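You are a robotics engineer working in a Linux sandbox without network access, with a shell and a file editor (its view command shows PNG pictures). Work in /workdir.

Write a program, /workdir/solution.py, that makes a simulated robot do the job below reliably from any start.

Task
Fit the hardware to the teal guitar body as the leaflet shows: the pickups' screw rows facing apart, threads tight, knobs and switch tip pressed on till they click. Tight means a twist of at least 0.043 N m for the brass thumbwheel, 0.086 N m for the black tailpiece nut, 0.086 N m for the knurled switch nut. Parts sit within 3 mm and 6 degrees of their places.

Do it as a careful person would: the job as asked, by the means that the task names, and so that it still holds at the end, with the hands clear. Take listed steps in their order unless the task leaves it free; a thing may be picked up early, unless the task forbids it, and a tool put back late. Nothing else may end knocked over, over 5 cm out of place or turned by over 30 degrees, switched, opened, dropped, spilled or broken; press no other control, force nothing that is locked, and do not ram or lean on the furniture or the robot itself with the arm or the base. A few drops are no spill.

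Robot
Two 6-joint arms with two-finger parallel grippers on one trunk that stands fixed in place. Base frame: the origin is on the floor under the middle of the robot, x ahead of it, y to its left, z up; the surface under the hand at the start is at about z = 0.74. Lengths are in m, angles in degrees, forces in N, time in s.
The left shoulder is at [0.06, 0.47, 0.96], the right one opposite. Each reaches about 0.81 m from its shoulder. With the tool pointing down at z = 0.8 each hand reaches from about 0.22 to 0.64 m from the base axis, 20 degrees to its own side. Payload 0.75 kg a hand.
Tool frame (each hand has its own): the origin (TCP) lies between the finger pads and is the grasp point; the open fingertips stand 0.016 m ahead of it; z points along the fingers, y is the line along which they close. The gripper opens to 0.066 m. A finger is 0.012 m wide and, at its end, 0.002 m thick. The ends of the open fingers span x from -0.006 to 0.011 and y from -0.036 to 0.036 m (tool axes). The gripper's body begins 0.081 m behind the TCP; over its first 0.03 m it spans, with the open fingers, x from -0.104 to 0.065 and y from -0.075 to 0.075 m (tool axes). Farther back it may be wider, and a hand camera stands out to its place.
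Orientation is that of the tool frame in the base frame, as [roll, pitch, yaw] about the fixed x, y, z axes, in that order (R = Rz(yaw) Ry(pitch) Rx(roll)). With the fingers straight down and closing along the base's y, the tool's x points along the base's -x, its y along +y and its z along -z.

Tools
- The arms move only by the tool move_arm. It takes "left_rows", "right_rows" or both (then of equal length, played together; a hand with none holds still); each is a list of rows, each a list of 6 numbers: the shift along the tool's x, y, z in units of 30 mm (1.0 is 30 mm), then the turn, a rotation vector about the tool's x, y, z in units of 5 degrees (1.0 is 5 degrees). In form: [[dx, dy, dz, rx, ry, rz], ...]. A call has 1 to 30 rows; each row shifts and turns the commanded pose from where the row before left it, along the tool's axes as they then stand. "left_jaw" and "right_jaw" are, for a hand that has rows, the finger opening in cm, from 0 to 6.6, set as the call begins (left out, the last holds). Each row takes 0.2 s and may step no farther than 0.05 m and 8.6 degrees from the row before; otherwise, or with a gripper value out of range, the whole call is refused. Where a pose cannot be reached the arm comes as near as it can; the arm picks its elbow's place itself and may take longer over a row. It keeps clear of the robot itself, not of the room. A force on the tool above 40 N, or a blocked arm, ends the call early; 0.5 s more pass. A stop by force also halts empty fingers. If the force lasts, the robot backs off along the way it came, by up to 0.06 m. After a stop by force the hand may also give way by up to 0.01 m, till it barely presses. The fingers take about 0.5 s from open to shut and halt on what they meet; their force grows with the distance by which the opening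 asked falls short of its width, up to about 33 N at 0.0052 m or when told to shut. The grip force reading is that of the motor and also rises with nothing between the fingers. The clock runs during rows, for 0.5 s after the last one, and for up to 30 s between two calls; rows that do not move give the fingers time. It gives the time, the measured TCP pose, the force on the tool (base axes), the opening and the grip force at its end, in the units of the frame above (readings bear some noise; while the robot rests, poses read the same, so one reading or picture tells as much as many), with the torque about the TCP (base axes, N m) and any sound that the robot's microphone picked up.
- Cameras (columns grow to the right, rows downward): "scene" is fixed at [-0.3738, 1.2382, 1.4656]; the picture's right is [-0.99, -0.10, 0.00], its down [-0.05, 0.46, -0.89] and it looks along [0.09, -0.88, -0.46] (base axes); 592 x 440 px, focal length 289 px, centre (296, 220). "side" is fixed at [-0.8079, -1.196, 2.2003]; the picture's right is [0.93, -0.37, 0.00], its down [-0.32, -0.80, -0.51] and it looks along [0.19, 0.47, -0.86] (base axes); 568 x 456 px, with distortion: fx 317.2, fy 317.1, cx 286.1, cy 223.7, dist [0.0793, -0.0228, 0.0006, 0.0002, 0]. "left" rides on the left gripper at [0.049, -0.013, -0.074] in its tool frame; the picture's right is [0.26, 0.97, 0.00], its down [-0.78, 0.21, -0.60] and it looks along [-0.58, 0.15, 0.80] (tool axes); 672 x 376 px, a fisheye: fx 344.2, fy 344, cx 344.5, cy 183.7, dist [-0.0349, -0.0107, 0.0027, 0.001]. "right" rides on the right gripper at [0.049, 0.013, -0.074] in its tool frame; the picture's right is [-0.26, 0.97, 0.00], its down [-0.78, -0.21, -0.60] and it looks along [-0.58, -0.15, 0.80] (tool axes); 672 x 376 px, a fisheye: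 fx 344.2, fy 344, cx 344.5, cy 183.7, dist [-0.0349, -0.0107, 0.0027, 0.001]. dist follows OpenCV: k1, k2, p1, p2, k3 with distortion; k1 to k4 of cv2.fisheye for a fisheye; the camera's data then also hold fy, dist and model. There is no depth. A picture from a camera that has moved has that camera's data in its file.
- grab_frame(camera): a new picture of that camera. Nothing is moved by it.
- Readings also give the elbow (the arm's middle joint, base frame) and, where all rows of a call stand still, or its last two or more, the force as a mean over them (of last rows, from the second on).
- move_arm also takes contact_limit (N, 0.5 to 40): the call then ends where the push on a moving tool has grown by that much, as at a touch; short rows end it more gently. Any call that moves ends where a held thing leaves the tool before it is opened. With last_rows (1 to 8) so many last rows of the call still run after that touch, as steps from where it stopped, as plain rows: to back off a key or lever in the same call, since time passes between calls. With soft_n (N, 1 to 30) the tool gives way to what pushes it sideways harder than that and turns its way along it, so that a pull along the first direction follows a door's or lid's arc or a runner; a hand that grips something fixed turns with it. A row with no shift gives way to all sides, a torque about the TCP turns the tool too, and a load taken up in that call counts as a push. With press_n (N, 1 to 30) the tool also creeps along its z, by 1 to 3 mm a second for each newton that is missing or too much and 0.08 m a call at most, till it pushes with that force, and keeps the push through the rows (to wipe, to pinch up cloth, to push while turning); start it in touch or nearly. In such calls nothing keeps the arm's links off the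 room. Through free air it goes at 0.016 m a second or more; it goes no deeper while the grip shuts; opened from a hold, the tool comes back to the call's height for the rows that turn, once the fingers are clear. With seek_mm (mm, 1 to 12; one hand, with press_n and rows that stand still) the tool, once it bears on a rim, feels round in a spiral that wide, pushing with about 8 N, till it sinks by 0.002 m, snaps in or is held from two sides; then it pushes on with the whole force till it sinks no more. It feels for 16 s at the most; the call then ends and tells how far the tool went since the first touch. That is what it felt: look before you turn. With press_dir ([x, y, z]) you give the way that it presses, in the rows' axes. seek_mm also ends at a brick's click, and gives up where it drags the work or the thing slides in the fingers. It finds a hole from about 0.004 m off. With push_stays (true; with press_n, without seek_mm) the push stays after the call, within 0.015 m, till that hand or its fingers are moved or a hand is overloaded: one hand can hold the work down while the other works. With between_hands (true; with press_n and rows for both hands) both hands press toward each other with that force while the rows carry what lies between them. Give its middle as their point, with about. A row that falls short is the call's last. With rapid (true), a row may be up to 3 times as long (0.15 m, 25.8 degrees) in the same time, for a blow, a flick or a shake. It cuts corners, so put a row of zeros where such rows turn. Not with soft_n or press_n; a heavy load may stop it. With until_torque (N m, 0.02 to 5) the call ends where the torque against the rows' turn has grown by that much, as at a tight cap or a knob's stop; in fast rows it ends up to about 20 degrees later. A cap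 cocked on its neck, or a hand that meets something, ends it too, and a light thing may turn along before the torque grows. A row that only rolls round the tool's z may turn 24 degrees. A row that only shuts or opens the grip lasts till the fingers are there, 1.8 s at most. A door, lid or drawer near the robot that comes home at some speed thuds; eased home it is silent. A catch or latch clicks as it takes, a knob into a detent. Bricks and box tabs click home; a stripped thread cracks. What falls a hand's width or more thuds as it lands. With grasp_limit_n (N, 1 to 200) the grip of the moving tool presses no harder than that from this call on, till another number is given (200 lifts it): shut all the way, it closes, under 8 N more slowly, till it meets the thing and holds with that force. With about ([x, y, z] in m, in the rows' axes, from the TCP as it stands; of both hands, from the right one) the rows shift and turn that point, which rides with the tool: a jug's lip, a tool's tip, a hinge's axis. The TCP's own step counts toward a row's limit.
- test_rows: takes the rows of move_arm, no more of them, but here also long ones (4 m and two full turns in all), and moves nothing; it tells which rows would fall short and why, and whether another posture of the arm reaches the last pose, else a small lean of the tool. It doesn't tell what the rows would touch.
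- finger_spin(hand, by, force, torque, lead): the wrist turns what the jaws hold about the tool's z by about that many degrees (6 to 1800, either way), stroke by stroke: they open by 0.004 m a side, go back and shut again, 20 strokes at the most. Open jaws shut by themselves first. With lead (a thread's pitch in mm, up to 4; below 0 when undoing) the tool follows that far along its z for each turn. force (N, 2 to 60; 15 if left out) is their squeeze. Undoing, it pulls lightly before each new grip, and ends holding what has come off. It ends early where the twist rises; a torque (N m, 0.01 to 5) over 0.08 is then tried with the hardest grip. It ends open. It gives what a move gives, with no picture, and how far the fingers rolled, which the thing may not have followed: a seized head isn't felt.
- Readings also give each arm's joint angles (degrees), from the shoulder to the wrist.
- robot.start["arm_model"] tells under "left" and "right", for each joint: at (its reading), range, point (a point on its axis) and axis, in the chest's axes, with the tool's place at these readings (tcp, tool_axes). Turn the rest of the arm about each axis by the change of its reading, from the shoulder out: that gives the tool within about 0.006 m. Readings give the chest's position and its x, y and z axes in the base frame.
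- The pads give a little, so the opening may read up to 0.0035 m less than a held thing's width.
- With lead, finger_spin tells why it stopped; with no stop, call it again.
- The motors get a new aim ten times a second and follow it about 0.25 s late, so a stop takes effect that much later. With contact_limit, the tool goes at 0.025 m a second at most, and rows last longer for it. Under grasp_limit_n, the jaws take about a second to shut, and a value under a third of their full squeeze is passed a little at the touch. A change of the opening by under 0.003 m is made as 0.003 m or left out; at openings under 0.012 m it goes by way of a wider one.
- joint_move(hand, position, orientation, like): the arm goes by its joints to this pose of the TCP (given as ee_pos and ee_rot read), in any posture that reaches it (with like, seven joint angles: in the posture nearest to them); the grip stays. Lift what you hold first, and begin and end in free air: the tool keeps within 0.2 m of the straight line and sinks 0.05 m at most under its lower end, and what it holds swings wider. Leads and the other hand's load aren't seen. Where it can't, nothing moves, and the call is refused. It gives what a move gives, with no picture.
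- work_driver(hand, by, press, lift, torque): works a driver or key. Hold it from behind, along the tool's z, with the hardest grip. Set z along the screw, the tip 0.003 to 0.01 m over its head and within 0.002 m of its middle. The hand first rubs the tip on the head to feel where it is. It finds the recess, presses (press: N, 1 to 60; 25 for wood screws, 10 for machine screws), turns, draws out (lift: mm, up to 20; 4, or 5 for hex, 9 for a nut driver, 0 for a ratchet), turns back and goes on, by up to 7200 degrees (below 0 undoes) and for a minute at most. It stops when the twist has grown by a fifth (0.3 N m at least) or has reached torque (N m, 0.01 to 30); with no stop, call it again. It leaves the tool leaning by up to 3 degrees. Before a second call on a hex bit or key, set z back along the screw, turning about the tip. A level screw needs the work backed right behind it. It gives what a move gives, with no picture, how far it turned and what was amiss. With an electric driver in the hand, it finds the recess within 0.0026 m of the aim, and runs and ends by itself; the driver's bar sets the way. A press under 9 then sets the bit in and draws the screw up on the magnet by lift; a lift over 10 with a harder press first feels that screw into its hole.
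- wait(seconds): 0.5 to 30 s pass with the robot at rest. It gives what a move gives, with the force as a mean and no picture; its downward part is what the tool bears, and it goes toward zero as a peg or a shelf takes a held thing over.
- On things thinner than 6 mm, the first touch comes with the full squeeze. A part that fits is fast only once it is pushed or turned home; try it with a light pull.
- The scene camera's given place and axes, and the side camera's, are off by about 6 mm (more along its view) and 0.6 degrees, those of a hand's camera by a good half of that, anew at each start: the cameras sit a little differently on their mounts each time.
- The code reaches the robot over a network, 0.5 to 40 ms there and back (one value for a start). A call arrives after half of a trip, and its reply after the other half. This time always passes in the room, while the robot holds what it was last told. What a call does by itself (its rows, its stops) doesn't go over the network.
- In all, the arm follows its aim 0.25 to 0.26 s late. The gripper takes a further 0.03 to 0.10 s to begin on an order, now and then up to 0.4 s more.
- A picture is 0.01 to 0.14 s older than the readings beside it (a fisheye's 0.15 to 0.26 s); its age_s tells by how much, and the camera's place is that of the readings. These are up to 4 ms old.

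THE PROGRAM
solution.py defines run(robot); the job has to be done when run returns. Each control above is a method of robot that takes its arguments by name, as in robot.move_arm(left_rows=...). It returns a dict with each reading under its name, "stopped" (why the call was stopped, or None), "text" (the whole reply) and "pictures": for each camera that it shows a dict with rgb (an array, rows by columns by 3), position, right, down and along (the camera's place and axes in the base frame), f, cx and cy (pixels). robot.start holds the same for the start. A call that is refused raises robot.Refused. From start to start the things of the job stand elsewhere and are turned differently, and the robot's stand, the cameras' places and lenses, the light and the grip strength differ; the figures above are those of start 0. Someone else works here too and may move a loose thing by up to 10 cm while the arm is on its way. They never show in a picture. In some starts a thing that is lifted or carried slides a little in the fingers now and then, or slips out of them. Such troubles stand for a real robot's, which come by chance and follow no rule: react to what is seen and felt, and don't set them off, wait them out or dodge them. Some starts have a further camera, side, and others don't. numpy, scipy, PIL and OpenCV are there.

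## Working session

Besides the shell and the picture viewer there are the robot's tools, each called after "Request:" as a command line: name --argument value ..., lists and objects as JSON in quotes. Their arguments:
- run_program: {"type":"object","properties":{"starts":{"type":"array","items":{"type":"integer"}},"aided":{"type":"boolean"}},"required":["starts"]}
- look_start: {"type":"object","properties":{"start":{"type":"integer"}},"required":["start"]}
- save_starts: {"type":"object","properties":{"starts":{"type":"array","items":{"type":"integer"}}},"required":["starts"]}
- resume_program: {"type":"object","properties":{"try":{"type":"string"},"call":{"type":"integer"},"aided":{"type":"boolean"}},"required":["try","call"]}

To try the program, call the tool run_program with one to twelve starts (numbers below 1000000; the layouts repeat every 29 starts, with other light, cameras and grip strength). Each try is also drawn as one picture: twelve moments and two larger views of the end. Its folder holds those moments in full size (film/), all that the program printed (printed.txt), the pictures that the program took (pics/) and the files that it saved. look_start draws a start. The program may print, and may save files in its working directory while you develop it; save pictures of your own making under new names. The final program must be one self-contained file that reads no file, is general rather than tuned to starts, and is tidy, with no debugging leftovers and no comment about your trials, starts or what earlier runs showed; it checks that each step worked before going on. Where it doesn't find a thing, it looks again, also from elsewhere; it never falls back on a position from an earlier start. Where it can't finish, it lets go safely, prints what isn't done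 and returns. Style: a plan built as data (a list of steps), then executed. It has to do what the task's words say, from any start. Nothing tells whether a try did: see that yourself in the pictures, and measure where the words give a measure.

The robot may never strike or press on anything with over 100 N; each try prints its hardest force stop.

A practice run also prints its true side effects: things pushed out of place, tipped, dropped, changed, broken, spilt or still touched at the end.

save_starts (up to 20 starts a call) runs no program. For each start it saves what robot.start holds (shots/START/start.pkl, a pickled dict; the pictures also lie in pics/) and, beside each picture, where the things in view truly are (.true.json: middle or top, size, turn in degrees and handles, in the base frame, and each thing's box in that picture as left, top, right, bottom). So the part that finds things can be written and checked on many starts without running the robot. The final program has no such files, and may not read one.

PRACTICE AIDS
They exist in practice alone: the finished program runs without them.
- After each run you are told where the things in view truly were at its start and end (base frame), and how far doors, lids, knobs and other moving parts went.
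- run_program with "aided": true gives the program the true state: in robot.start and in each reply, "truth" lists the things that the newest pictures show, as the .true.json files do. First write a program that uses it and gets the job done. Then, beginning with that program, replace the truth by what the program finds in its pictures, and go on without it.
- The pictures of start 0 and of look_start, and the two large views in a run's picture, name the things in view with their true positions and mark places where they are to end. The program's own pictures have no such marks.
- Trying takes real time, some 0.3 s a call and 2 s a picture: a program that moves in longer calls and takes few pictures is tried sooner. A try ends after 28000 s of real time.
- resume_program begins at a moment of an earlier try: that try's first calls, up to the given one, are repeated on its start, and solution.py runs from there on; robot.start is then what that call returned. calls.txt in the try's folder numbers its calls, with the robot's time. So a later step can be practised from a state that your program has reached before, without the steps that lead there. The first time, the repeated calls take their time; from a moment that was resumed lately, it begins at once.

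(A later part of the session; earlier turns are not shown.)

```bash
cd /workdir; cat dev/src/e_parts.py dev/src/f_search.py
```

```text
# ---------------------------------------------------------------- the parts
# A part's frame lies in the middle of its underside; the fingers close along its x.

def softened(polygon, reach):
    share = np.linspace(0, 1, 5)[:, None]
    return np.vstack([b + reach * (unit(a - b) * (1 - share) ** 2 + unit(c - b) * share ** 2)
                      for a, b, c in zip(np.roll(polygon, 1, 0), polygon, np.roll(polygon, -1, 0))])


def bores(diameter, z, centres=((0, 0),)):
    return np.vstack([rim(disc(diameter) + centre, z, 1.2, hole=True) for centre in centres])


def ears(diameter, distance, z):
    arc = rim(disc(diameter), z, 1.2)
    return np.vstack([carried(turn(z=angle) @ shift(y=distance), arc[arc[:, 1] > -3]) for angle in (0, 180)])


@dataclass(eq=False)
class Kind:
    name: str
    colour: str         # the look of the part as a whole
    features: list      # (look, edges) or (look, corners of a convex solid)
    solids: list        # convex solids that make up the part
    width: float        # between the pads
    grip: float         # height of the fingertips over the underside
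    period: float = 0   # turn after which it is the same again; 0 if it is round
    holds: tuple = (0,)     # where along y it may be held
    hollow: np.ndarray = None   # outline of a wide opening through it
    upright: tuple = None   # for a part on its side: its kind when it stands, and that kind's frame in this one

    def edges(self, where, picture):
        return [(look, carried(where, shape) if shape.shape[1] == 6 else outline_of(apply(where, shape), picture.camera[:3, 3], 0.008))
                for look, shape in self.features]

    @property
    def corners(self):
        return np.vstack(self.solids)

    @property
    def height(self):
        return self.corners[:, 2].max()

    @property
    def radius(self):
        return np.hypot(*self.corners[:, :2].T).max()


SCREWS = [(9.5, 10.4 * k) for k in np.arange(6) - 2.5]
SHAFTS = [(0, 38.0 * k) for k in np.arange(4) - 1.5]
GUARD_OUTLINE = softened(np.array([(-29.5, -63.9), (10.5, -54.4), (22.6, 6.3), (26.4, 56.8), (3.9, 57.4), (-29.5, 44.3)]), 6) + [3, 0]
GUARD_HOLES = [(-2.5, -39.1), (13.6, 36.5)]
TIP_SHAPE = lathe((9.9, 0), (11.4, 5), (11.4, 13.7), (6.6, 17.9))

PICKUP = Kind("pickup", "pale", [("pale", rim(rounded(36.6, 68.6, 3.2), 23.4, 2)), ("bright", bores(5.9, 23.5, SCREWS))],
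              [prism(rounded(38, 70, 4), 0, 24)], 38, 15, 360, (0, -10, 10))
RING = Kind("pickup ring", "pale", [("bright", rim(rounded(49.4, 81.3, 4.2), 8, 2)), ("bright", rim(rounded(38.8, 70.8, 2), 8, 2, hole=True))],
            [prism(rounded(49.4, 81.3, 4.2), 0, 8)], 49.4, 2.5, 180, (0, -10, 10), rounded(38.8, 70.8, 2))
BRIDGE = Kind("bridge", "mixed", [("pale", ears(13.4, 37, 10.5)), ("bright", bores(5.1, 10.5, [(0, -37), (0, 37)]))],
              [prism(rounded(13.6, 87.6, 6.8), 0, 10.5), prism(rounded(6, 62, 1), 10, 14)], 12.6, 3, 180, (0, -10, 10))
TAILPIECE = Kind("tailpiece", "pale", [("pale", ears(18.4, 41, 7.5)), ("bright", bores(6.7, 7.5, [(0, -41), (0, 41)]))],
                 [prism(rounded(19, 101, 9.5), 0, 7.5), prism(rounded(15, 61, 1), 7, 14)], 16, 3, 180, (0, -10, 10))
PANEL = Kind("control panel", "pale", [("bright", rim(rounded(34, 158, 17, 12), 18, 3))]
             + [("gold", lathe((5.8, 22), (5.8, 31), (4.8, 31.5)) + [*at, 0]) for at in SHAFTS],
             [prism(rounded(34, 158, 17), 15, 18), prism(rounded(22, 136, 11), 0, 15)]
             + [lathe((10, 18), (6, 31.5)) + [*at, 0] for at in SHAFTS], 34, 13, 180, (0, -19, 19, -38, 38))
JACK = Kind("output jack", "pale", [("pale", rim(disc(30), 16.3, 1.5)), ("pale", rim(disc(14.2), 25.5, 1.2)), ("bright", bores(6.1, 25.5))],
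            [lathe((30, 14), (30, 16.3)), lathe((15, 0), (15, 25.5))], 30, 12)
WHEEL = Kind("thumbwheel", "gold", [("gold", lathe((20.4, 3.3), (20.4, 8))), ("gold", bores(4.8, 8))], [lathe((21, 0), (21, 8))], 20.6, 2.5)
CAP_NUT = Kind("tailpiece nut", "black", [("black", lathe((17.8, 0), (17.8, 11.5), (13.5, 13.5)))], [lathe((18, 0), (18, 13.5))], 17.8, 5)
KNOB = Kind("knob", "pale", [("pale", lathe((16.6, 14.5), (13, 17.6), (3, 19)))], [lathe((19, 0), (19, 15), (10, 19))], 19, 5)
GUARD = Kind("pickguard", "black", [("black", prism(GUARD_OUTLINE, 0, 3)), ("bright", bores(5.2, 3, GUARD_HOLES))],
             [prism(GUARD_OUTLINE, 0, 3)], 53, -1, 360, (14,))
PLATE = Kind("switch plate", "pale", [("bright", rim(disc(33.7), 2, 1.5)), ("bright", bores(12.9, 2))], [lathe((34, 0), (34, 2))], 33.7, 0, hollow=disc(12.9))
SWITCH_NUT = Kind("switch nut", "pale", [("pale", rim(disc(18.2), 7, 1.2)), ("pale", bores(12.2, 7))], [lathe((19, 0), (19, 7))], 18.6, 2, hollow=disc(12.2))
TIP = Kind("switch tip", "gold", [("gold", TIP_SHAPE)], [TIP_SHAPE], 11.6, 7)
LEAFLET = Kind("leaflet", "pale", [("pale", rim(rounded(14, 422, 1) + [7, 0]))],
               [prism(rounded(200 - x, 428, 1, 1) + [96 + x / 2, 0], 0, 16 + 1.85 * x) for x in range(0, 150, 10)], 14, 0, 360)


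def on_its_side(kind):
    frame = shift(z=kind.radius) @ turn(x=90) @ shift(z=-kind.height / 2)
    features = [(look, apply(frame, shape)) for look, shape in kind.features if shape.shape[1] == 3]
    return Kind(kind.name, kind.colour, features, [apply(frame, solid) for solid in kind.solids], kind.width, 1, 360, upright=(kind, frame))


LYING_TIP = on_its_side(TIP)


@dataclass(eq=False)
class Thing:
    kind: Kind
    pose: np.ndarray
    aboard: bool = False    # on the guitar body
    fitted: bool = False
    held: np.ndarray = None     # its pose in the frame of the tool that holds it

    @property
    def solids(self):
        return [apply(self.pose, solid) for solid in self.kind.solids]


# ---------------------------------------------------------------- finding parts

def mosaic(views, look, frame, half, pitch):
    """A plan of the xy plane of a frame, from the pictures that see each spot best."""
    total, weights = 0.0, 1e-9
    for picture, hidden in views:
        flat, distance = plan_view(picture, np.dstack([picture.layer(look), 1 - hidden.astype(np.float32)]), frame, half, pitch)
        weight = (flat[..., 1] > 0.99) * ((picture.camera[2, 3] - frame[2, 3]) / distance) ** 4 * (200 / distance) ** 2 * (distance < 420)
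        total, weights = total + weight * flat[..., 0], weights + weight
    return (total / weights).astype(np.float32)


def stencils(kind, angles, pitch):
    """For each turn of a part, weights that add up its face and take away its surroundings."""
    outline = kind.features[0][1][:, :2]
    size = 2 * int((np.hypot(*outline.T).max() + 8) / pitch) + 1

    def depth_in(polygon):
        fine = np.zeros((3 * size, 3 * size), np.uint8)
        cv2.fillPoly(fine, [cv2.convexHull(np.round(3 * (polygon / pitch + size // 2) + 1).astype(np.int32))], 1)
        return (ndimage.distance_transform_edt(fine) - ndimage.distance_transform_edt(1 - fine)) * pitch / 3

    depth = depth_in(outline)
    face, band = depth > 0, (depth < -2) & (depth > -6)
    band = band / band.sum() * (1 if kind is LEAFLET else 1.5)
    if kind.hollow is not None:
        depth = depth_in(kind.hollow)
        face, band = face & (depth < 0), 0.7 * band + 0.4 * (depth > 1.5) / (depth > 1.5).sum()
    fine, middle = (9 * (face / face.sum() - band)).astype(np.float32), (1.5 * size - 0.5,) * 2
    return [cv2.resize(cv2.warpAffine(fine, cv2.getRotationMatrix2D(middle, -angle, 1), fine.shape), (size, size),
                       interpolation=cv2.INTER_AREA) for angle in angles]


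def likely_places(views, kind, centre, half, free=None, angles=None, count=7):
    """Where on a level surface, within half of centre, the pictures look most like a part: (score, pose), best first."""
    shape = kind.features[0][1]
    pitch = np.clip(kind.radius / 16, 1.5, 3)
    frame = shift(*centre) @ shift(z=(shape[:, 2].min() + shape[:, 2].max()) / 2)
    wide = np.ceil((np.array(half) + min(kind.radius, 90) + 8) / pitch) * pitch
    plan = mosaic(views, kind.colour, frame, wide, pitch)
    if angles is None:
        angles = np.linspace(0, kind.period, int(kind.period * max(kind.radius, 20) / 320), endpoint=False) if kind.period else [0]
    scores = np.array([cv2.filter2D(plan, -1, stencil, borderType=cv2.BORDER_CONSTANT) for stencil in stencils(kind, angles, pitch)])
    spots = np.indices(plan.shape).transpose(1, 2, 0)[..., ::-1] * pitch - wide
    best, found = scores.max(0) * (abs(spots) <= half).all(-1), []
    if free:
        best *= free(spots + centre[:2])
    for _ in range(count):
        _, score, _, (column, row) = cv2.minMaxLoc(best)
        if score < 0.12:
            break
        found.append((score, shift(*centre) @ shift(*spots[row, column]) @ turn(z=angles[scores[:, row, column].argmax()])))
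        cv2.circle(best, (column, row), int(max(kind.width, 0.8 * kind.radius) / pitch), 0, -1)
    return found


def best_view(views, kind, place):
    """The picture that shows most of a part, and largest."""
    def merit(view):
        picture, hidden = view
        clear = 1 - sample(hidden, picture.project(apply(place, kind.corners))[None], 1).mean()
        way = picture.camera[:3, 3] - place[:3, 3]
        return clear ** 3 * way[2] / (way @ way)
    return max(views, key=merit)


def fit_lying(view, kind, guess, spans=(8, 5, 3, 2)):
    """Fits a part that lies about: either way round if its ends differ, and aslant if it will not fit level."""
    guesses = [guess, guess @ turn(z=180)] if kind.period == 360 else [guess]
    spin = 6 if kind.period else 0.1
    best = max((fit([(*view, kind.edges)], start, (5, 5, 1, 0.3, 0.3, spin), spans, np.eye(4)) for start in guesses), key=lambda f: f.matched)
    if kind.height < 4 and best.quality < 0.85:
        for angle in range(0, 360, 60):
            start = raised(best.pose, 5) @ turn(z=angle) @ turn(x=14) @ turn(z=-angle)
            slanted = fit([(*view, kind.edges)], start, (5, 5, 3, 10, 10, spin), (12, 8, 5, 3, 2, 2), np.eye(4))
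            if slanted.quality > best.quality + 0.08:
                best = slanted
    return best
```

```bash
cd /workdir; cat dev/src/g_plan.py dev/src/h_shop.py
```

```text
# ---------------------------------------------------------------- choosing grasps

PAD = 3.0   # the middle of the pads, along the tool's x
FIXTURES = [*((at, 5, 22) for at in POSTS), *((at, 7, 18) for at in STUDS), *((at, 11, 15) for at in STANDOFFS), (SWITCH, 13, 23)]


def hand_points(gap):
    """Points on the fingers and under the gripper's body that must stay clear."""
    fingers = [(x, side * (gap / 2 + y), FINGERTIP - back) for back in (0, 4, 9, 16, 26, 40) for side in (-1, 1)
               for x in np.linspace(-1.4 - 0.37 * back, 8.3 + 0.21 * back, 3) for y in (0, 2 + 0.43 * back)]
    return np.array(fingers + [(x, y, -72) for x in (-104, -60, 0, 35, 70) for y in (-60, -30, 0, 30, 60)])


class Relief:
    """The height of everything known on the table, cell by cell."""
    PITCH, CORNER, CELLS = 1.5, np.array([0, -800]), (700, 1070)

    def __init__(self, body, things):
        self.heights = np.full(self.CELLS, TABLE, np.float32)
        self.paint(apply(body, prism(BODY_OUTLINE, 0, 0)[:len(BODY_OUTLINE)]), TOP, convex=False)
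        for mark in LANDMARKS:
            self.paint(apply(body, mark[:, :3]), TOP - 0.01)
        self.paint(apply(body, prism(rounded(260, 90, 1) + [-90, 140], 0, 0)), TOP - 0.01)
        solids = [apply(body @ at, lathe((width, height))) for at, width, height in FIXTURES]
        solids += [solid for thing in things for solid in thing.solids]
        for solid in sorted(solids, key=lambda corners: corners[:, 2].max()):
            self.paint(solid, solid[:, 2].max())
        self.flat = ndimage.distance_transform_edt(self.heights == TOP) * self.PITCH

    def paint(self, corners, height, convex=True):
        cells = np.round((corners[:, 1::-1] - self.CORNER[::-1]) / self.PITCH * 8).astype(np.int32)
        cv2.fillPoly(self.heights, [cv2.convexHull(cells) if convex else cells], float(height), shift=3)

    def cells(self, points):
        cells = np.clip(np.round((points[..., :2] - self.CORNER) / self.PITCH).astype(int), 0, np.array(self.CELLS) - 1)
        return cells[..., 0], cells[..., 1]

    def clearance(self, tools, gap):
        """For an array of tool poses, the least height of the hand over what lies under it."""
        points = hand_points(gap) @ tools[..., :3, :3].swapaxes(-1, -2) + tools[..., None, :3, 3]
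        return (points[..., 2] - self.heights[self.cells(points)]).min(-1)

    def room(self, places, kind):
        """For an array of part poses, how far the part stays from anything but the flat top of the body."""
        outline = np.vstack([kind.corners * [share, share, 0] for share in (1, 0.8, 0.6, 0.4, 0.2)])
        return self.flat[self.cells(outline @ places[..., :3, :3].swapaxes(-1, -2) + places[..., None, :3, 3])].min(-1)


def pinch(kind, heading, lean, hold=0.0, pad=PAD):
    """The tool's pose in the frame of a part that it holds."""
    depth = min((kind.height - kind.grip) / 2, 5)
    tool = tool_pose((0, hold, 0), heading, lean) @ shift(-pad, 0, depth - FINGERTIP)
    return raised(tool, kind.grip - apply(tool, [(8.3, 0, FINGERTIP), (-1.4, 0, FINGERTIP)])[:, 2].min())


def grasps(kind, rough):
    """Ways to hold a part, with their costs. Rough ones meet it askew and only serve to fetch it nearer."""
    leans = (0, 7, 14, 21, 28, 35, 42, 48) if rough or kind.upright else (0, 7, 14, 21, 28, 35, 41)
    limit = 32 if kind.width > 30 else 48
    askew = [(skew * limit, roll) for skew in (-1, -0.5, 0, 0.5, 1) for roll in (-8, 0, 8)] if rough else [(0, 0)]
    poses, costs = [], []
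    for heading, lean, hold, (skew, roll) in itertools.product(
            (90, -90) if kind.period == 360 else (90,), sorted({*leans, *(-a for a in leans)}), kind.holds, askew):
        poses.append(raised(pinch(kind, heading + skew, lean, hold) @ turn(x=roll), abs(roll) * kind.width / 80))
        costs.append((hold / 30) ** 2 + abs(skew) / 8 + abs(roll) / 2)
    return np.array(poses), np.array(costs)


def alike(kind, place, arm):
    """All poses in which a part looks the same as in this one."""
    if kind.period:
        return np.array([place @ turn(z=angle) for angle in np.arange(0, 360, kind.period)])
    start = bearing(place[:3, 3] - arm.shoulder) - bearing(place[:2, 0])
    return np.array([place @ turn(z=start + angle) for angle in range(0, 360, 15)])


def efforts(arm, relief, tools, gap, fitting=False):
    cost = arm.effort(tools)
    able = np.isfinite(cost)
    cost[able] += np.where(relief.clearance(tools[able], gap) < -0.6, np.inf,
                           np.where(relief.clearance(tools[able], gap + 8) < -0.6, 1.5, 0))
    if fitting:
        sight = np.degrees(np.arccos(np.clip(-tools[..., 2, :3] @ unit(UP * 10 - arm.mount[:3, 3]), -1, 1)))
        cost = 1.5 * cost + (np.maximum(sight - 35, 0) / 16) ** 2
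    return cost


@dataclass
class Leg:
    """One pick and carry."""
    cost: float
    arm: Arm = None
    start: np.ndarray = None    # the part's pose, among those that look alike
    grasp: np.ndarray = None
    ends: np.ndarray = None     # poses at which it may be put
    extras: np.ndarray = None   # what each of them costs later on
    last: bool = True
    rough: bool = False


def best_leg(arms, relief, kind, start, ends_for, extras=0.0, fitting=False, rough=False):
    """The cheapest way to take a part from start to one of the poses that ends_for(arm) lists."""
    holds, costs = grasps(kind, rough)
    best = Leg(np.inf)
    for arm in arms:
        starts, ends = alike(kind, start, arm), ends_for(arm)
        first = efforts(arm, relief, starts[:, None] @ holds, kind.width + 8) + costs
        good = np.argsort(first.min(0))[:40]
        good = good[np.isfinite(first.min(0)[good])]
        if len(good) and len(ends):
            later = np.repeat(extras, len(ends) // np.size(extras))
            total = first.min(0)[good] + (efforts(arm, relief, ends[:, None] @ holds[good], kind.width + 5, fitting) + later[:, None]).min(0)
            pick = good[total.argmin()]
            if total.min() < best.cost:
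                best = Leg(total.min(), arm, starts[first[:, pick].argmin()], holds[pick], ends, later, rough=rough)
    return best


def spare_places(relief, body, kind):
    """Poses on the free, flat part of the body's top where a part can be put down for a while."""
    turns = range(0, int(kind.period), 30) if kind.period else (0,)
    places = np.array([body @ shift(x, y) @ turn(z=angle) for x in range(-180, 181, 9) for y in range(-140, 101, 9) for angle in turns])
    room = relief.room(places, kind)
    chosen = []
    for index in np.argsort(-np.minimum(room, 25) + 0.02 * places[:, 0, 3], kind="stable"):
        place = places[index]
        if room[index] < 7 or len(chosen) > 60:
            break
        if all(apart(place, other) > (45 if kind.period else 25) or place[:3, 0] @ other[:3, 0] < 0.99 for other in chosen):
            chosen.append(place)
    return chosen


def route(arms, relief, body, thing, goal):
    """The next leg on a part's way to a goal: straight there, or to a spare place where it is taken anew."""
    kind = thing.kind
    if kind.upright:
        standing, frame = kind.upright
        places = spare_places(relief, body, standing)
        onward = np.array([best_leg(arms, relief, standing, place, lambda arm: alike(standing, goal, arm)[:], fitting=True).cost for place in places])
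        places = [places[index] for index in np.argsort(onward)[:6]]
        options = dict(ends_for=lambda arm: np.vstack([alike(standing, place, arm) for place in places]) @ inverse(frame),
                       extras=np.sort(onward)[:6])
    else:
        options = dict(ends_for=lambda arm: alike(kind, goal, arm), fitting=True)
    direct = best_leg(arms, relief, kind, thing.pose, **options)
    if direct.cost < (16 if kind.upright else 5):
        return direct
    stops = spare_places(relief, body, kind)
    extras = np.array([best_leg(arms, relief, kind, stop, **options).cost for stop in stops]) + (8 if thing.aboard else 3)
    for rough in (False, True)[:2 if kind.period else 1]:
        detour = best_leg(arms, relief, kind, thing.pose, lambda arm: np.vstack([alike(kind, stop, arm) for stop in stops] or [np.zeros((0, 4, 4))]),
                          extras, rough=rough)
        detour.last = False
        if np.isfinite(min(direct.cost, detour.cost)):
            return min(direct, detour, key=lambda leg: leg.cost)
    raise Trouble(f"no arm can bring the {kind.name} to its place")


# ---------------------------------------------------------------- the workshop

RAILS = 8.0     # the pickguard lies on two strips of wood
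SIGHT = unit(np.array([-0.36, 0.0, 0.93]))    # in the tool's axes: the camera's clearest line of sight


def vantage(arm, point, distance, heading=0.0, lean=-8, roll=0.0):
    """A pose from which the arm's camera sees a point, leaning and standing back as far as its reach demands."""
    toward = bearing(np.array(point) - arm.shoulder)
    for extra, back in itertools.product(range(0, 41, 2), (0, 15, 30)):
        tool = shift(*point) @ turn(z=toward) @ turn(x=roll) @ turn(z=-toward) @ tool_pose((0, 0, 0), toward + heading, lean + extra, toward)
        sight = turn(y=-back * extra / 60)[:3, :3] @ SIGHT
        tool = tool @ shift(*-(arm.mount[:3, 3] + distance * sight))
        tool = raised(tool, max(CRUISE + FINGERTIP - tool[2, 3], 0))
        if np.isfinite(arm.effort(tool)):
            return tool
    return None


class Workshop:
    """What is known about the bench, and the ways to look at it."""

    def __init__(self, robot):
        self.robot = robot
        self.arms = [Arm(robot, name) for name in ("left", "right")]
        self.body = None
        self.things = []

    def look(self, arm):
        picture = Picture(arm, self.robot.grab_frame(camera=arm.name)["pictures"][arm.name])
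        keep(picture)  # dev
        return picture

    def take_turn(self, arm):
        """Gets the other arm out of the way."""
        self.arms[1 - self.arms.index(arm)].park()

    def calibrate(self):
        """Looks at the guitar body from many postures, which tells where it lies and how each arm is out of true."""
        body, sightings = shift(450, 20, TOP) @ turn(z=-90), []
        for arm in self.arms:
            self.take_turn(arm)
            arm.travel(vantage(arm, (400, -330 * arm.side, TABLE), 230), jaw=OPEN, rest=1)
            first = self.look(arm)
            red, green, blue = first.rgb.transpose(2, 0, 1) + 1
            wood = (red > 70) & (abs(blue / red - 0.57) < 0.1) & (abs(green / red - 0.78) < 0.07)
            arm.tint = WOOD / np.median(first.rgb[wood], axis=0)
            near, far = ((-70, -35), (40, 0)) if arm.side < 0 else ((55, -25), (-50, 0))
            views = [(near, 230, 0, 0, 0), (near, 160, 70, 0, 0), (near, 160, -70, 0, 0), (near, 160, 140 * arm.side, 0, 0),
                     (near, 170, 0, 0, 25), (near, 170, 0, 0, -25), (far, 160, 20, 25, 0), ((-60 * -arm.side - 20, -90), 160, -20 * arm.side, -12, 0)]
            pictures, known = [], len(sightings)
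            for spot, *view in views:
                tool = vantage(arm, apply(body, [*spot, 0]), *view)
                if tool is None:
                    continue
                arm.move(tool, step=35, rest=1)
                picture = self.look(arm)
                pictures.append(picture)
                if len(pictures) == 1:
                    measure_mount(arm, [first, picture])
                    picture.place()
                guess = body
                if not sightings:
                    guess = match_body(picture, body, 150, range(-24, 25, 3), (-12, 0, 12))
                elif len(sightings) < known + 3:
                    guess = match_body(picture, body, 36, range(-6, 7, 3), (-10, 0, 10))
                sighting = sight_body(picture, guess)
                if sighting:
                    sightings.append(sighting)
                    body, errors = calibrate(sightings, body)
                log(arm.name, sighting is not None, offset(tool, arm.tool), arm.reply['t'])  # dev
            if len(sightings) < known + 4:
                raise Trouble(f"the {arm.name} camera did not find the guitar body")
        log(body[:2, 3], bearing(body[:2, 0]), errors, *[np.r_[a.zero, a.base] for a in self.arms], [a.tint for a in self.arms])  # dev
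        self.body = body

    def survey(self, arm, spots, distance=230, aside=0):
        """Pictures of some spots on the table."""
        self.take_turn(arm)
        pictures = []
        for x, y in spots:
            tool = vantage(arm, (x, y, TABLE), distance, aside - 0.7 * bearing(np.array([x, y]) - arm.shoulder[:2]))
            if tool is not None:
                arm.travel(tool, jaw=OPEN, rest=1)
                pictures.append(self.look(arm))
        return pictures

    def survey_bench(self, aside=0):
        x, y = self.body[:2, 3]
        left = [(x - 190, y + 70), (310, y + 210), (300, y + 340), (450, y + 320), (590, y + 320), (710, y + 310), (650, y + 190)]
        right = [(x - 190, y - 90), (300, y - 280), (310, y - 460), (460, y - 460), (610, y - 460), (710, y - 420),
                 (710, y - 300), (650, y - 190), (580, y - 310), (450, y - 310)]
        return self.survey(self.arms[1], right, aside=aside) + self.survey(self.arms[0], left, aside=aside)

    def relief(self, without=None):
        return Relief(self.body, [thing for thing in self.things if thing is not without and thing.held is None])

    def search(self, pictures, kind, centre, half, level=TABLE, without=None):
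        """Parts of a kind, other than the known ones, that the pictures show on the table or on the body: (merit, thing), best first."""
        relief = self.relief(without)
        screens = [solid for thing in self.things if thing.kind is LEAFLET for solid in thing.solids]
        if level == TABLE:
            screens.append(apply(self.body, prism(BODY_OUTLINE, -40, 0)))
        views = [(picture, picture.screened(screens)) for picture in pictures]

        def free(spots):
            return (abs(relief.heights[relief.cells(spots)] - level) < 1) & (abs(spots[..., 1] - self.body[1, 3] + 70) < 505)

        found = []
        for score, place in likely_places(views, kind, np.r_[centre[:2], level + (RAILS if kind is GUARD and level == TABLE else 0)], half, free):
            fitted = fit_lying(best_view(views, kind, place), kind, place)
            found.append((score * fitted.quality, Thing(kind, fitted.pose, aboard=level == TOP)))
        return sorted(found, key=lambda entry: -entry[0])

    def take_stock(self, kinds, pictures):
        """Finds a part for each entry of kinds, the largest first; returns those that it did not find."""
        middle, missing = np.array([520, self.body[1, 3] - 60]), []
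        if not any(thing.kind is LEAFLET for thing in self.things):
            views = [(picture, picture.screened([apply(self.body, prism(BODY_OUTLINE, -40, 0))])) for picture in pictures]
            places = likely_places(views, LEAFLET, np.array([700, self.body[1, 3], TABLE]), (90, 220), angles=np.arange(-10, 10.1, 1))
            self.things.append(Thing(LEAFLET, places[0][1] if places else self.body @ shift(0, 185, TABLE - TOP) @ turn(z=90)))
        for kind in sorted(dict.fromkeys(kinds), key=lambda kind: -kind.radius):
            found = self.search(pictures, kind, middle, (290, 520))
            log(kind.name, *['%.2f' % m for m, _ in found])  # dev
            found = [thing for merit, thing in found if merit > 0.3][:kinds.count(kind)]
            self.things += found
            missing += [kind] * (kinds.count(kind) - len(found))
        return missing

    def screens(self, level, without=None):
        """The solids of the known things that reach above a level."""
        return [solid for thing in self.things if thing is not without for solid in thing.solids if solid[:, 2].max() > level]

    def view_of(self, picture, thing):
        lowest = min(apply(thing.pose, shape[:, :3])[:, 2].max() for _, shape in thing.kind.features)
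        return picture, picture.screened(self.screens(lowest + 0.5, thing))

    def locate_body(self, picture, focus):
        """Brings the body's pose up to date, most exactly at a point on it; large flat parts that are fitted serve as landmarks."""
        views = [(picture, picture.screened(self.screens(TOP), 4), body_edges)]
        for thing in self.things:
            if thing.fitted and thing.kind in (RING, PANEL):
                seat = inverse(self.body) @ thing.pose
                views.append((*self.view_of(picture, thing), lambda where, _, kind=thing.kind, seat=seat: kind.edges(where @ seat, picture)))
        found = fit(views, self.body, (2, 2, 0.8, 0.15, 0.15, 0.6), (10, 6, 4, 3, 2))
        log('    body', offset(self.body, found.pose), found.matched, found.seen)  # dev
        if found.matched < 25 or found.quality < 0.5:
            return False
        point, level = apply(inverse(self.body), focus), turn(z=bearing(found.pose[:2, 0]))
        x, y, z = apply(found.pose, point) - apply(level, point)
        picture.arm.base[2] += TOP - z
        picture.place()
        self.move_body(shift(x, y, TOP) @ level)
        return True

    def move_body(self, body):
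        for thing in self.things:
            if thing.aboard and thing.held is None:
                thing.pose = body @ inverse(self.body) @ thing.pose
        self.body = body
```

```bash
cd /workdir; cat dev/src/i_hands.py dev/src/k_plan.py dev/hooks.py dev/x3.py dev/v.py dev/lib.py; ls pics start0 start0/pics
```

```text
# ---------------------------------------------------------------- handling

class Lost(Trouble):
    """The part is not where it was thought to be."""


class Fitter(Workshop):
    """Moves parts about and fits them."""

    def nearest_alike(self, kind, place, model):
        """Of the poses in which a part looks as at place, the one nearest to model."""
        angle = bearing((inverse(place) @ model)[:2, 0])
        return place @ turn(z=angle - wrap(angle, kind.period) if kind.period else angle)

    def inspect(self, arm, thing, tool):
        """Looks at a part from a little behind a pose of the tool and corrects the part's pose."""
        arm.travel(arm.within_reach(tool @ shift(x=15, z=-55)), jaw=OPEN, rest=1)
        picture = self.look(arm)
        if thing.aboard:
            self.locate_body(picture, thing.pose[:3, 3])
        found = fit_lying(self.view_of(picture, thing), thing.kind, thing.pose, (20, 14, 8, 5, 3, 2))
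        note('inspect', picture, thing.kind, thing.pose, found)  # dev
        if found.quality < 0.45:
            raise Lost(f"the {thing.kind.name} is not where it was")
        thing.pose = found.pose

    def pick(self, thing, leg):
        arm, kind = leg.arm, thing.kind
        tool = self.nearest_alike(kind, thing.pose, leg.start) @ leg.grasp
        relief = self.relief(thing)
        span = np.ptp(apply(inverse(leg.grasp), kind.corners)[:, 1]) if leg.rough else kind.width
        gap = next((span + spare for spare in (16, 12) if relief.clearance(tool, span + spare + 4) > -0.6), span + 8)
        above = tool @ shift(z=kind.grip - kind.height - 5)
        arm.move(above, jaw=gap, step=12)
        arm.settle(above, across=1.5, height=4, tries=2)
        arm.settle(tool, across=1.0, height=0.7)
        log('    at', offset(tool, arm.tool), state(arm))  # dev
        if arm.miss(tool)[2] < -3:
            arm.move(above, step=8)
            raise Lost(f"the fingers did not get around the {kind.name}")
        arm.set_jaw(0, 5, grasp_limit_n=200)
        held = inverse(leg.grasp)
        held[[0, 2], 3] += (inverse(arm.tool) @ tool)[[0, 2], 3]
        log('    shut', offset(tool, arm.tool), state(arm))  # dev
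        if not self.gripping(arm, kind):
            arm.move(above, jaw=gap, step=8)
            raise Lost(f"the fingers missed the {kind.name}")
        thing.held = held

    def gripping(self, arm, kind):
        return kind.width - 5 < arm.gap < kind.width + 4

    def hang(self, thing):
        return max(apply(thing.held, thing.kind.corners)[:, 2].max(), FINGERTIP)

    def hover(self, arm, thing, place, height):
        """Carries a part to some height over a place, given in the body's frame, and sees how it lies in the fingers."""
        arm.travel(raised(self.body @ place, height) @ inverse(thing.held), self.hang(thing), rest=1)
        picture = self.look(arm)
        thing.pose = picture.tool @ thing.held
        if not self.locate_body(picture, (self.body @ place)[:3, 3]):
            raise Trouble("the body is not where it was")
        kind = thing.kind
        found = fit([(picture, picture.hidden, kind.edges)], picture.tool @ thing.held,
                    (1.5, 0.3, 0.7, 0.4, 1.5, 0.6) if kind.period else (1.5, 0.3, 0.5, 0.2, 0.4, 0.1), (10, 6, 4, 3, 2), picture.tool)
        note('in hand', picture, kind, picture.tool @ thing.held, found, picture.tool)  # dev
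        if found.quality > 0.45:
            thing.held = inverse(picture.tool) @ found.pose

    def height(self, arm, thing, place):
        return (arm.tool @ thing.held)[2, 3] - (self.body @ place)[2, 3]

    def insert(self, arm, thing, place, entry, floor):
        """Lowers a held part past the height at which it enters its place, down to floor."""
        def at(height):
            return raised(self.body @ place, height) @ inverse(thing.held)

        arm.move(at(entry + 6), step=6)
        arm.settle(at(entry + 2), across=0.4, height=1.0)
        log('    over', offset(self.body @ place, arm.tool @ thing.held), state(arm))  # dev
        deep = max(entry - 4, floor)
        arm.settle(at(deep), across=1.0, height=1.0, tries=2)
        log('    in', offset(self.body @ place, arm.tool @ thing.held), state(arm))  # dev
        if self.height(arm, thing, place) > (entry + deep) / 2:
            self.look(arm)  # dev
            arm.send([arm.aim] * 2, press_n=5, seek_mm=3, press_dir=(-arm.tool[2, :3]).tolist())
            arm.anchor()
            log('    seek', offset(self.body @ place, arm.tool @ thing.held), state(arm))  # dev
        arm.settle(at(floor), across=2.0, height=0.7, tries=2)
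        log('    down', offset(self.body @ place, arm.tool @ thing.held), state(arm))  # dev

    def release(self, arm, thing, place):
        """Lets go, backs off and looks how the part lies."""
        kind, tool = thing.kind, arm.tool
        arm.set_jaw(kind.width + 7, 3)
        thing.held, thing.pose, thing.aboard = None, self.body @ place, True
        arm.move(tool @ shift(z=kind.grip - kind.height - 6), step=5)
        arm.move(arm.within_reach(tool @ shift(x=15, z=-55)), jaw=OPEN, rest=1)
        picture = self.look(arm)
        self.locate_body(picture, thing.pose[:3, 3])
        found = fit([(*self.view_of(picture, thing), kind.edges)], thing.pose, (1, 1, 3, 2, 2, 1.5) if kind.period else (1, 1, 3, 1, 1, 0.1), (12, 8, 5, 3, 2))
        note('released', picture, kind, thing.pose, found)  # dev
        return found

    def deliver(self, thing, seat, entry, floor):
        """Brings a part to its seat, if need be by way of spare places on the body; returns with the part still in the fingers."""
        for _ in range(8):
            goal = raised(self.body @ seat, floor)
            leg = route(self.arms, self.relief(thing), self.body, thing, goal)
            arm = leg.arm
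            log('  leg', arm.name, 'last' if leg.last else 'relay', 'cost %.1f lean %.0f' % (leg.cost, 180 - tilt(leg.start @ leg.grasp)), state(arm))  # dev
            self.take_turn(arm)
            self.inspect(arm, thing, leg.start @ leg.grasp)
            self.pick(thing, leg)
            final = leg.last and not thing.kind.upright
            costs = efforts(arm, self.relief(thing), leg.ends @ leg.grasp, thing.kind.width + 5, final) + leg.extras
            place = inverse(self.body) @ leg.ends[costs.argmin()]
            if final:
                place = raised(place, -floor)
                self.hover(arm, thing, place, entry + 12)
                self.insert(arm, thing, place, entry, floor)
                return arm, place
            self.hover(arm, thing, place, 12)
            arm.move(raised(self.body @ place, 4) @ inverse(thing.held), step=6)
            arm.settle(raised(self.body @ place, -0.5) @ inverse(thing.held), across=3, height=0.8, tries=2)
            if leg.last:
                thing.kind, frame = thing.kind.upright
                place, thing.held = place @ frame, thing.held @ frame
            self.release(arm, thing, place)
        raise Trouble(f"the {thing.kind.name} could not be brought to its place")
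# ---------------------------------------------------------------- the plan

@dataclass
class Step:
    title: str
    kind: Kind
    seat: np.ndarray    # where the part ends, in the body's frame
    entry: float        # height over the seat at which it starts to enter
    floor: float = 0.0  # height over the seat down to which it slides freely
    torque: float = 0.0
    push: float = 0.0


PANEL_SEAT = SLOT @ turn(z=90) @ shift(z=-15)
PLAN = [
    Step("bridge pickup", PICKUP, CAVITIES[0] @ turn(z=180) @ shift(z=-12), 12),
    Step("neck pickup", PICKUP, CAVITIES[1] @ shift(z=-12), 12),
    *(Step("pickup ring", RING, at, 12) for at in CAVITIES),
    *(Step("thumbwheel", WHEEL, at @ shift(z=1.2), 20, 5.5, torque=0.1) for at in POSTS),
    Step("bridge", BRIDGE, shift(-58, 0, 9.2), 13),
    Step("tailpiece", TAILPIECE, shift(-108, 0, 1.3), 17),
    *(Step("tailpiece nut", CAP_NUT, at @ shift(z=9), 9, 4, torque=0.13) for at in STUDS),
    Step("output jack", JACK, JACK_HOLE @ shift(z=-14), 14),
    Step("control panel", PANEL, PANEL_SEAT, 15),
    *(Step("knob", KNOB, PANEL_SEAT @ shift(*at, 21), 10, 3, push=25) for at in SHAFTS),
    Step("pickguard", GUARD, shift(93.6, -80.3, 5.8) @ turn(z=-90), 9),
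    Step("switch plate", PLATE, SWITCH, 10),
    Step("switch nut", SWITCH_NUT, SWITCH @ shift(z=2), 20, 6, torque=0.13),
    Step("switch tip", LYING_TIP, SWITCH @ shift(z=13), 9, 3, push=20),
]


import pickle,time,os
np.set_printoptions(precision=2,suppress=True,linewidth=200)
TRUTH={};COUNT=[0];LOG=open('log.txt','w',buffering=1);CALLS=[0];LAST=[None]
def log(*a): print(*a,file=LOG)
class Counted:
    def __init__(s,robot): s.r=robot;s.start=robot.start;s.Refused=robot.Refused;LAST[0]=robot.start
    def __getattr__(s,n):
        def f(**k):
            CALLS[0]+=1;r=getattr(s.r,n)(**k);LAST[0]=r
            for t in r.get('truth') or []:TRUTH[t['name'],tuple(t['centre'])]=t
            return r
        return f
def keep(p,tag=''):
    COUNT[0]+=1;arm=p.arm;g=LAST[0];p.n=COUNT[0]
    pickle.dump(dict(pic=g['pictures'][arm.name],truth=g.get('truth'),hand=arm.name,read={k:v for k,v in arm.reply.items() if k not in('pictures','truth')},zero=arm.zero,base=arm.base,mount=arm.mount,tint=arm.tint),open(f'{COUNT[0]:03d}{arm.name[0]}.pkl','wb'))
def state(a):
    r=a.reply;x=r['text'].split('chest axes')[1].split('\n',1)[1:] if 'chest axes' in r.get('text','') else ''
    return 't%.0f #%d gap %.1f ff %.0f F %s %s'%(r['t'],CALLS[0],a.gap,r[a.name+'_finger_force'],np.round(r[a.name+'_contact_force']),' '.join(x).replace('\n','; ')[:200])
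def note(tag,p,kind,T,f,axes=None):
    e=offset(T,f.pose)
    if axes is not None:R=axes[:3,:3].T@T[:3,:3];e=np.r_[R@e[:3],R@e[3:]]
    log('    %s p%d'%(tag,p.n),kind.name,e.round(1),'%d/%d'%(f.matched,f.seen))
    pickle.dump((kind.name+('L' if kind.upright else ''),f.pose,p.arm.base.copy()),open(f'{p.n:03d}_{tag[:3]}.fit','wb'))
def truth_of(shop,word):
    T=LAST[0].get('truth') or [];b=[t for t in T if 'body' in t['name']]
    B=shift(b[0]['centre'][0]*1000,b[0]['centre'][1]*1000,TOP)@turn(z=b[0]['yaw']) if b else shop.body
    return [(apply(inverse(B),np.array(t['centre'])*1000).round().tolist(),[round(z*1000-TOP) for z in t['foot_top_z']],t['yaw'],t['tilt']) for t in T if t['name'].endswith(word) and t['centre'][2]>.77]
KINDS_={k.name+('L' if k.upright else ''):k for k in globals().copy().values() if isinstance(k,Kind)}
def save(shop,name):
    pickle.dump(dict(body=shop.body,calls=CALLS[0],count=COUNT[0],arms=[{k:getattr(a,k) for k in('zero','base','mount','tint','aim','sense')} for a in shop.arms],
        things=[(t.kind.name+('L' if t.kind.upright else ''),t.pose,t.aboard,t.fitted,t.held) for t in shop.things]),open(f'state_{name}.pk','wb'));log('== saved',name,'call',CALLS[0])
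def restore(shop,f):
    d=pickle.load(open(f,'rb'));shop.body=d['body'];CALLS[0]=d['calls'];COUNT[0]=d['count']
    for a,v in zip(shop.arms,d['arms']):a.__dict__.update(v)
    shop.things=[Thing(KINDS_[n],*r) for n,*r in d['things']]
def run(robot):
    s=Fitter(Counted(robot));log(os.getcwd());s.calibrate()
    log('missing',[k.name for k in s.take_stock([x.kind for x in PLAN],s.survey_bench())]);save(s,'stock')
    todo={0:[0,1,2,3],1:[7,10,11,16,17],2:[11,12,18],3:[4,5,6]}[int(round(s.body[1,3]/50-.54+.0))%4] if 0 else [0,1,2,3,7,10,11,16,17]
    for i in todo:
        st=PLAN[i];log('STEP',i,st.title);t=min([t for t in s.things if t.kind is st.kind and not t.fitted],key=lambda t:t.pose[0,3])
        try:
            arm,place=s.deliver(t,st.seat,st.entry,st.floor);f=s.release(arm,t,place);t.fitted=True;t.pose=s.body@place;log('  truth',truth_of(s,st.kind.name.split()[-1]))
        except Trouble as e:
            log('TROUBLE',e)
            for a in s.arms:a.set_jaw(OPEN);a.anchor();a.move(raised(a.tool,40))
            t.held=None
        save(s,i)
from lib import *
import os
KINDS_={k.name+('L' if k.upright else ''):k for k in globals().copy().values() if isinstance(k,Kind)}
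# v.py cols scale run n n n ; scale>=2 crops around the fitted thing
ims=[];names=[];sc=float(sys.argv[2])
for a in sys.argv[3:]:
    if not a.isdigit():run='runs/'+a;continue
    f=glob.glob('%s/%03d[lr].pkl'%(run,int(a)))[0];p=getpic(f);E=None;X=apply(p.tool,[0,0,12])
    for g in glob.glob('%s/%03d_*.fit'%(run,int(a))):
        n,T,p.arm.base=load(g);p.place();E=np.vstack([e for l,e in KINDS_[n].edges(T,p)])[::2];X=apply(T,[0,0,KINDS_[n].height/2])
    if sc>=1.5:im=crop(p,X,int(180/sc),sc,E)
    else:im=dots(p,E,im=p.d['pic']['rgb'].copy()) if E is not None else p.d['pic']['rgb'].copy()
    ims.append(im);names.append(run[5:]+'/'+a)
mont(ims,'pics/a.png',int(sys.argv[1]),sc if sc<1.5 else 1,names)
import glob,pickle,sys
sys.path.insert(0,'/workdir/dev')
from mont import mont
log=lambda *a:None
exec(compile(''.join(open(f).read() for f in sorted(glob.glob('/workdir/dev/src/*.py'))),'/workdir/solution.py','exec'))
np.set_printoptions(precision=2,suppress=True,linewidth=200)
def load(f): return pickle.load(open(f,'rb'))
class Fake:
    def __init__(s,start): s.start=start
def dots(pic,edges,sc=1,im=None,col=(255,0,0),hid=False):
    if im is None:
        im=np.clip(pic.rgb,0,255).astype(np.uint8)
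        if hid: im[pic.hidden>0,2]=140
        if sc!=1: im=cv2.resize(im,None,fx=sc,fy=sc,interpolation=cv2.INTER_CUBIC)
    for p in pic.project(edges[:,:3]):
        if np.all(abs(p)<2000):cv2.circle(im,tuple(np.round(((p+.5)*sc-.5)*16).astype(int)),8,col,-1,cv2.LINE_AA,4)
    return im
def getpic(f,cal=None):
    d=load(f);arm=Arm(Fake(d['read']),d['hand'])
    arm.zero,arm.base,arm.mount=cal['arms'][d['hand']] if cal else (d['zero'],d['base'],d['mount'])
    arm.tint=d.get('tint',arm.tint);p=Picture(arm,d['pic']);p.d=d;p.f=f;return p
def crop(p,X,half,sc,edges=None,gamma=1):
    c=p.project(np.array(X,float));x,y=np.round(c).astype(int)-half;M=np.array([[sc,0,-x*sc+(sc-1)/2],[0,sc,-y*sc+(sc-1)/2]],float)
    im=cv2.warpAffine(((p.d['pic']['rgb']/255.)**gamma*255).astype(np.uint8),M,(int(2*half*sc),int(2*half*sc)),flags=cv2.INTER_CUBIC)
    if edges is not None:
        for q in p.project(edges[:,:3])@M[:,:2].T+M[:,2]:
            if abs(q).max()<3000:cv2.circle(im,tuple(np.round(q*16).astype(int)),10,(255,0,0),-1,cv2.LINE_AA,4)
    return im
pics:
a.png
b.png
leaf0.png
leaf1.png
leaf2.png
leaf3.png

start0:
pics

start0/pics:
000_left.json
000_left.png
000_right.json
000_right.png
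000_scene.json
000_scene.png
000_side.json
000_side.png
```

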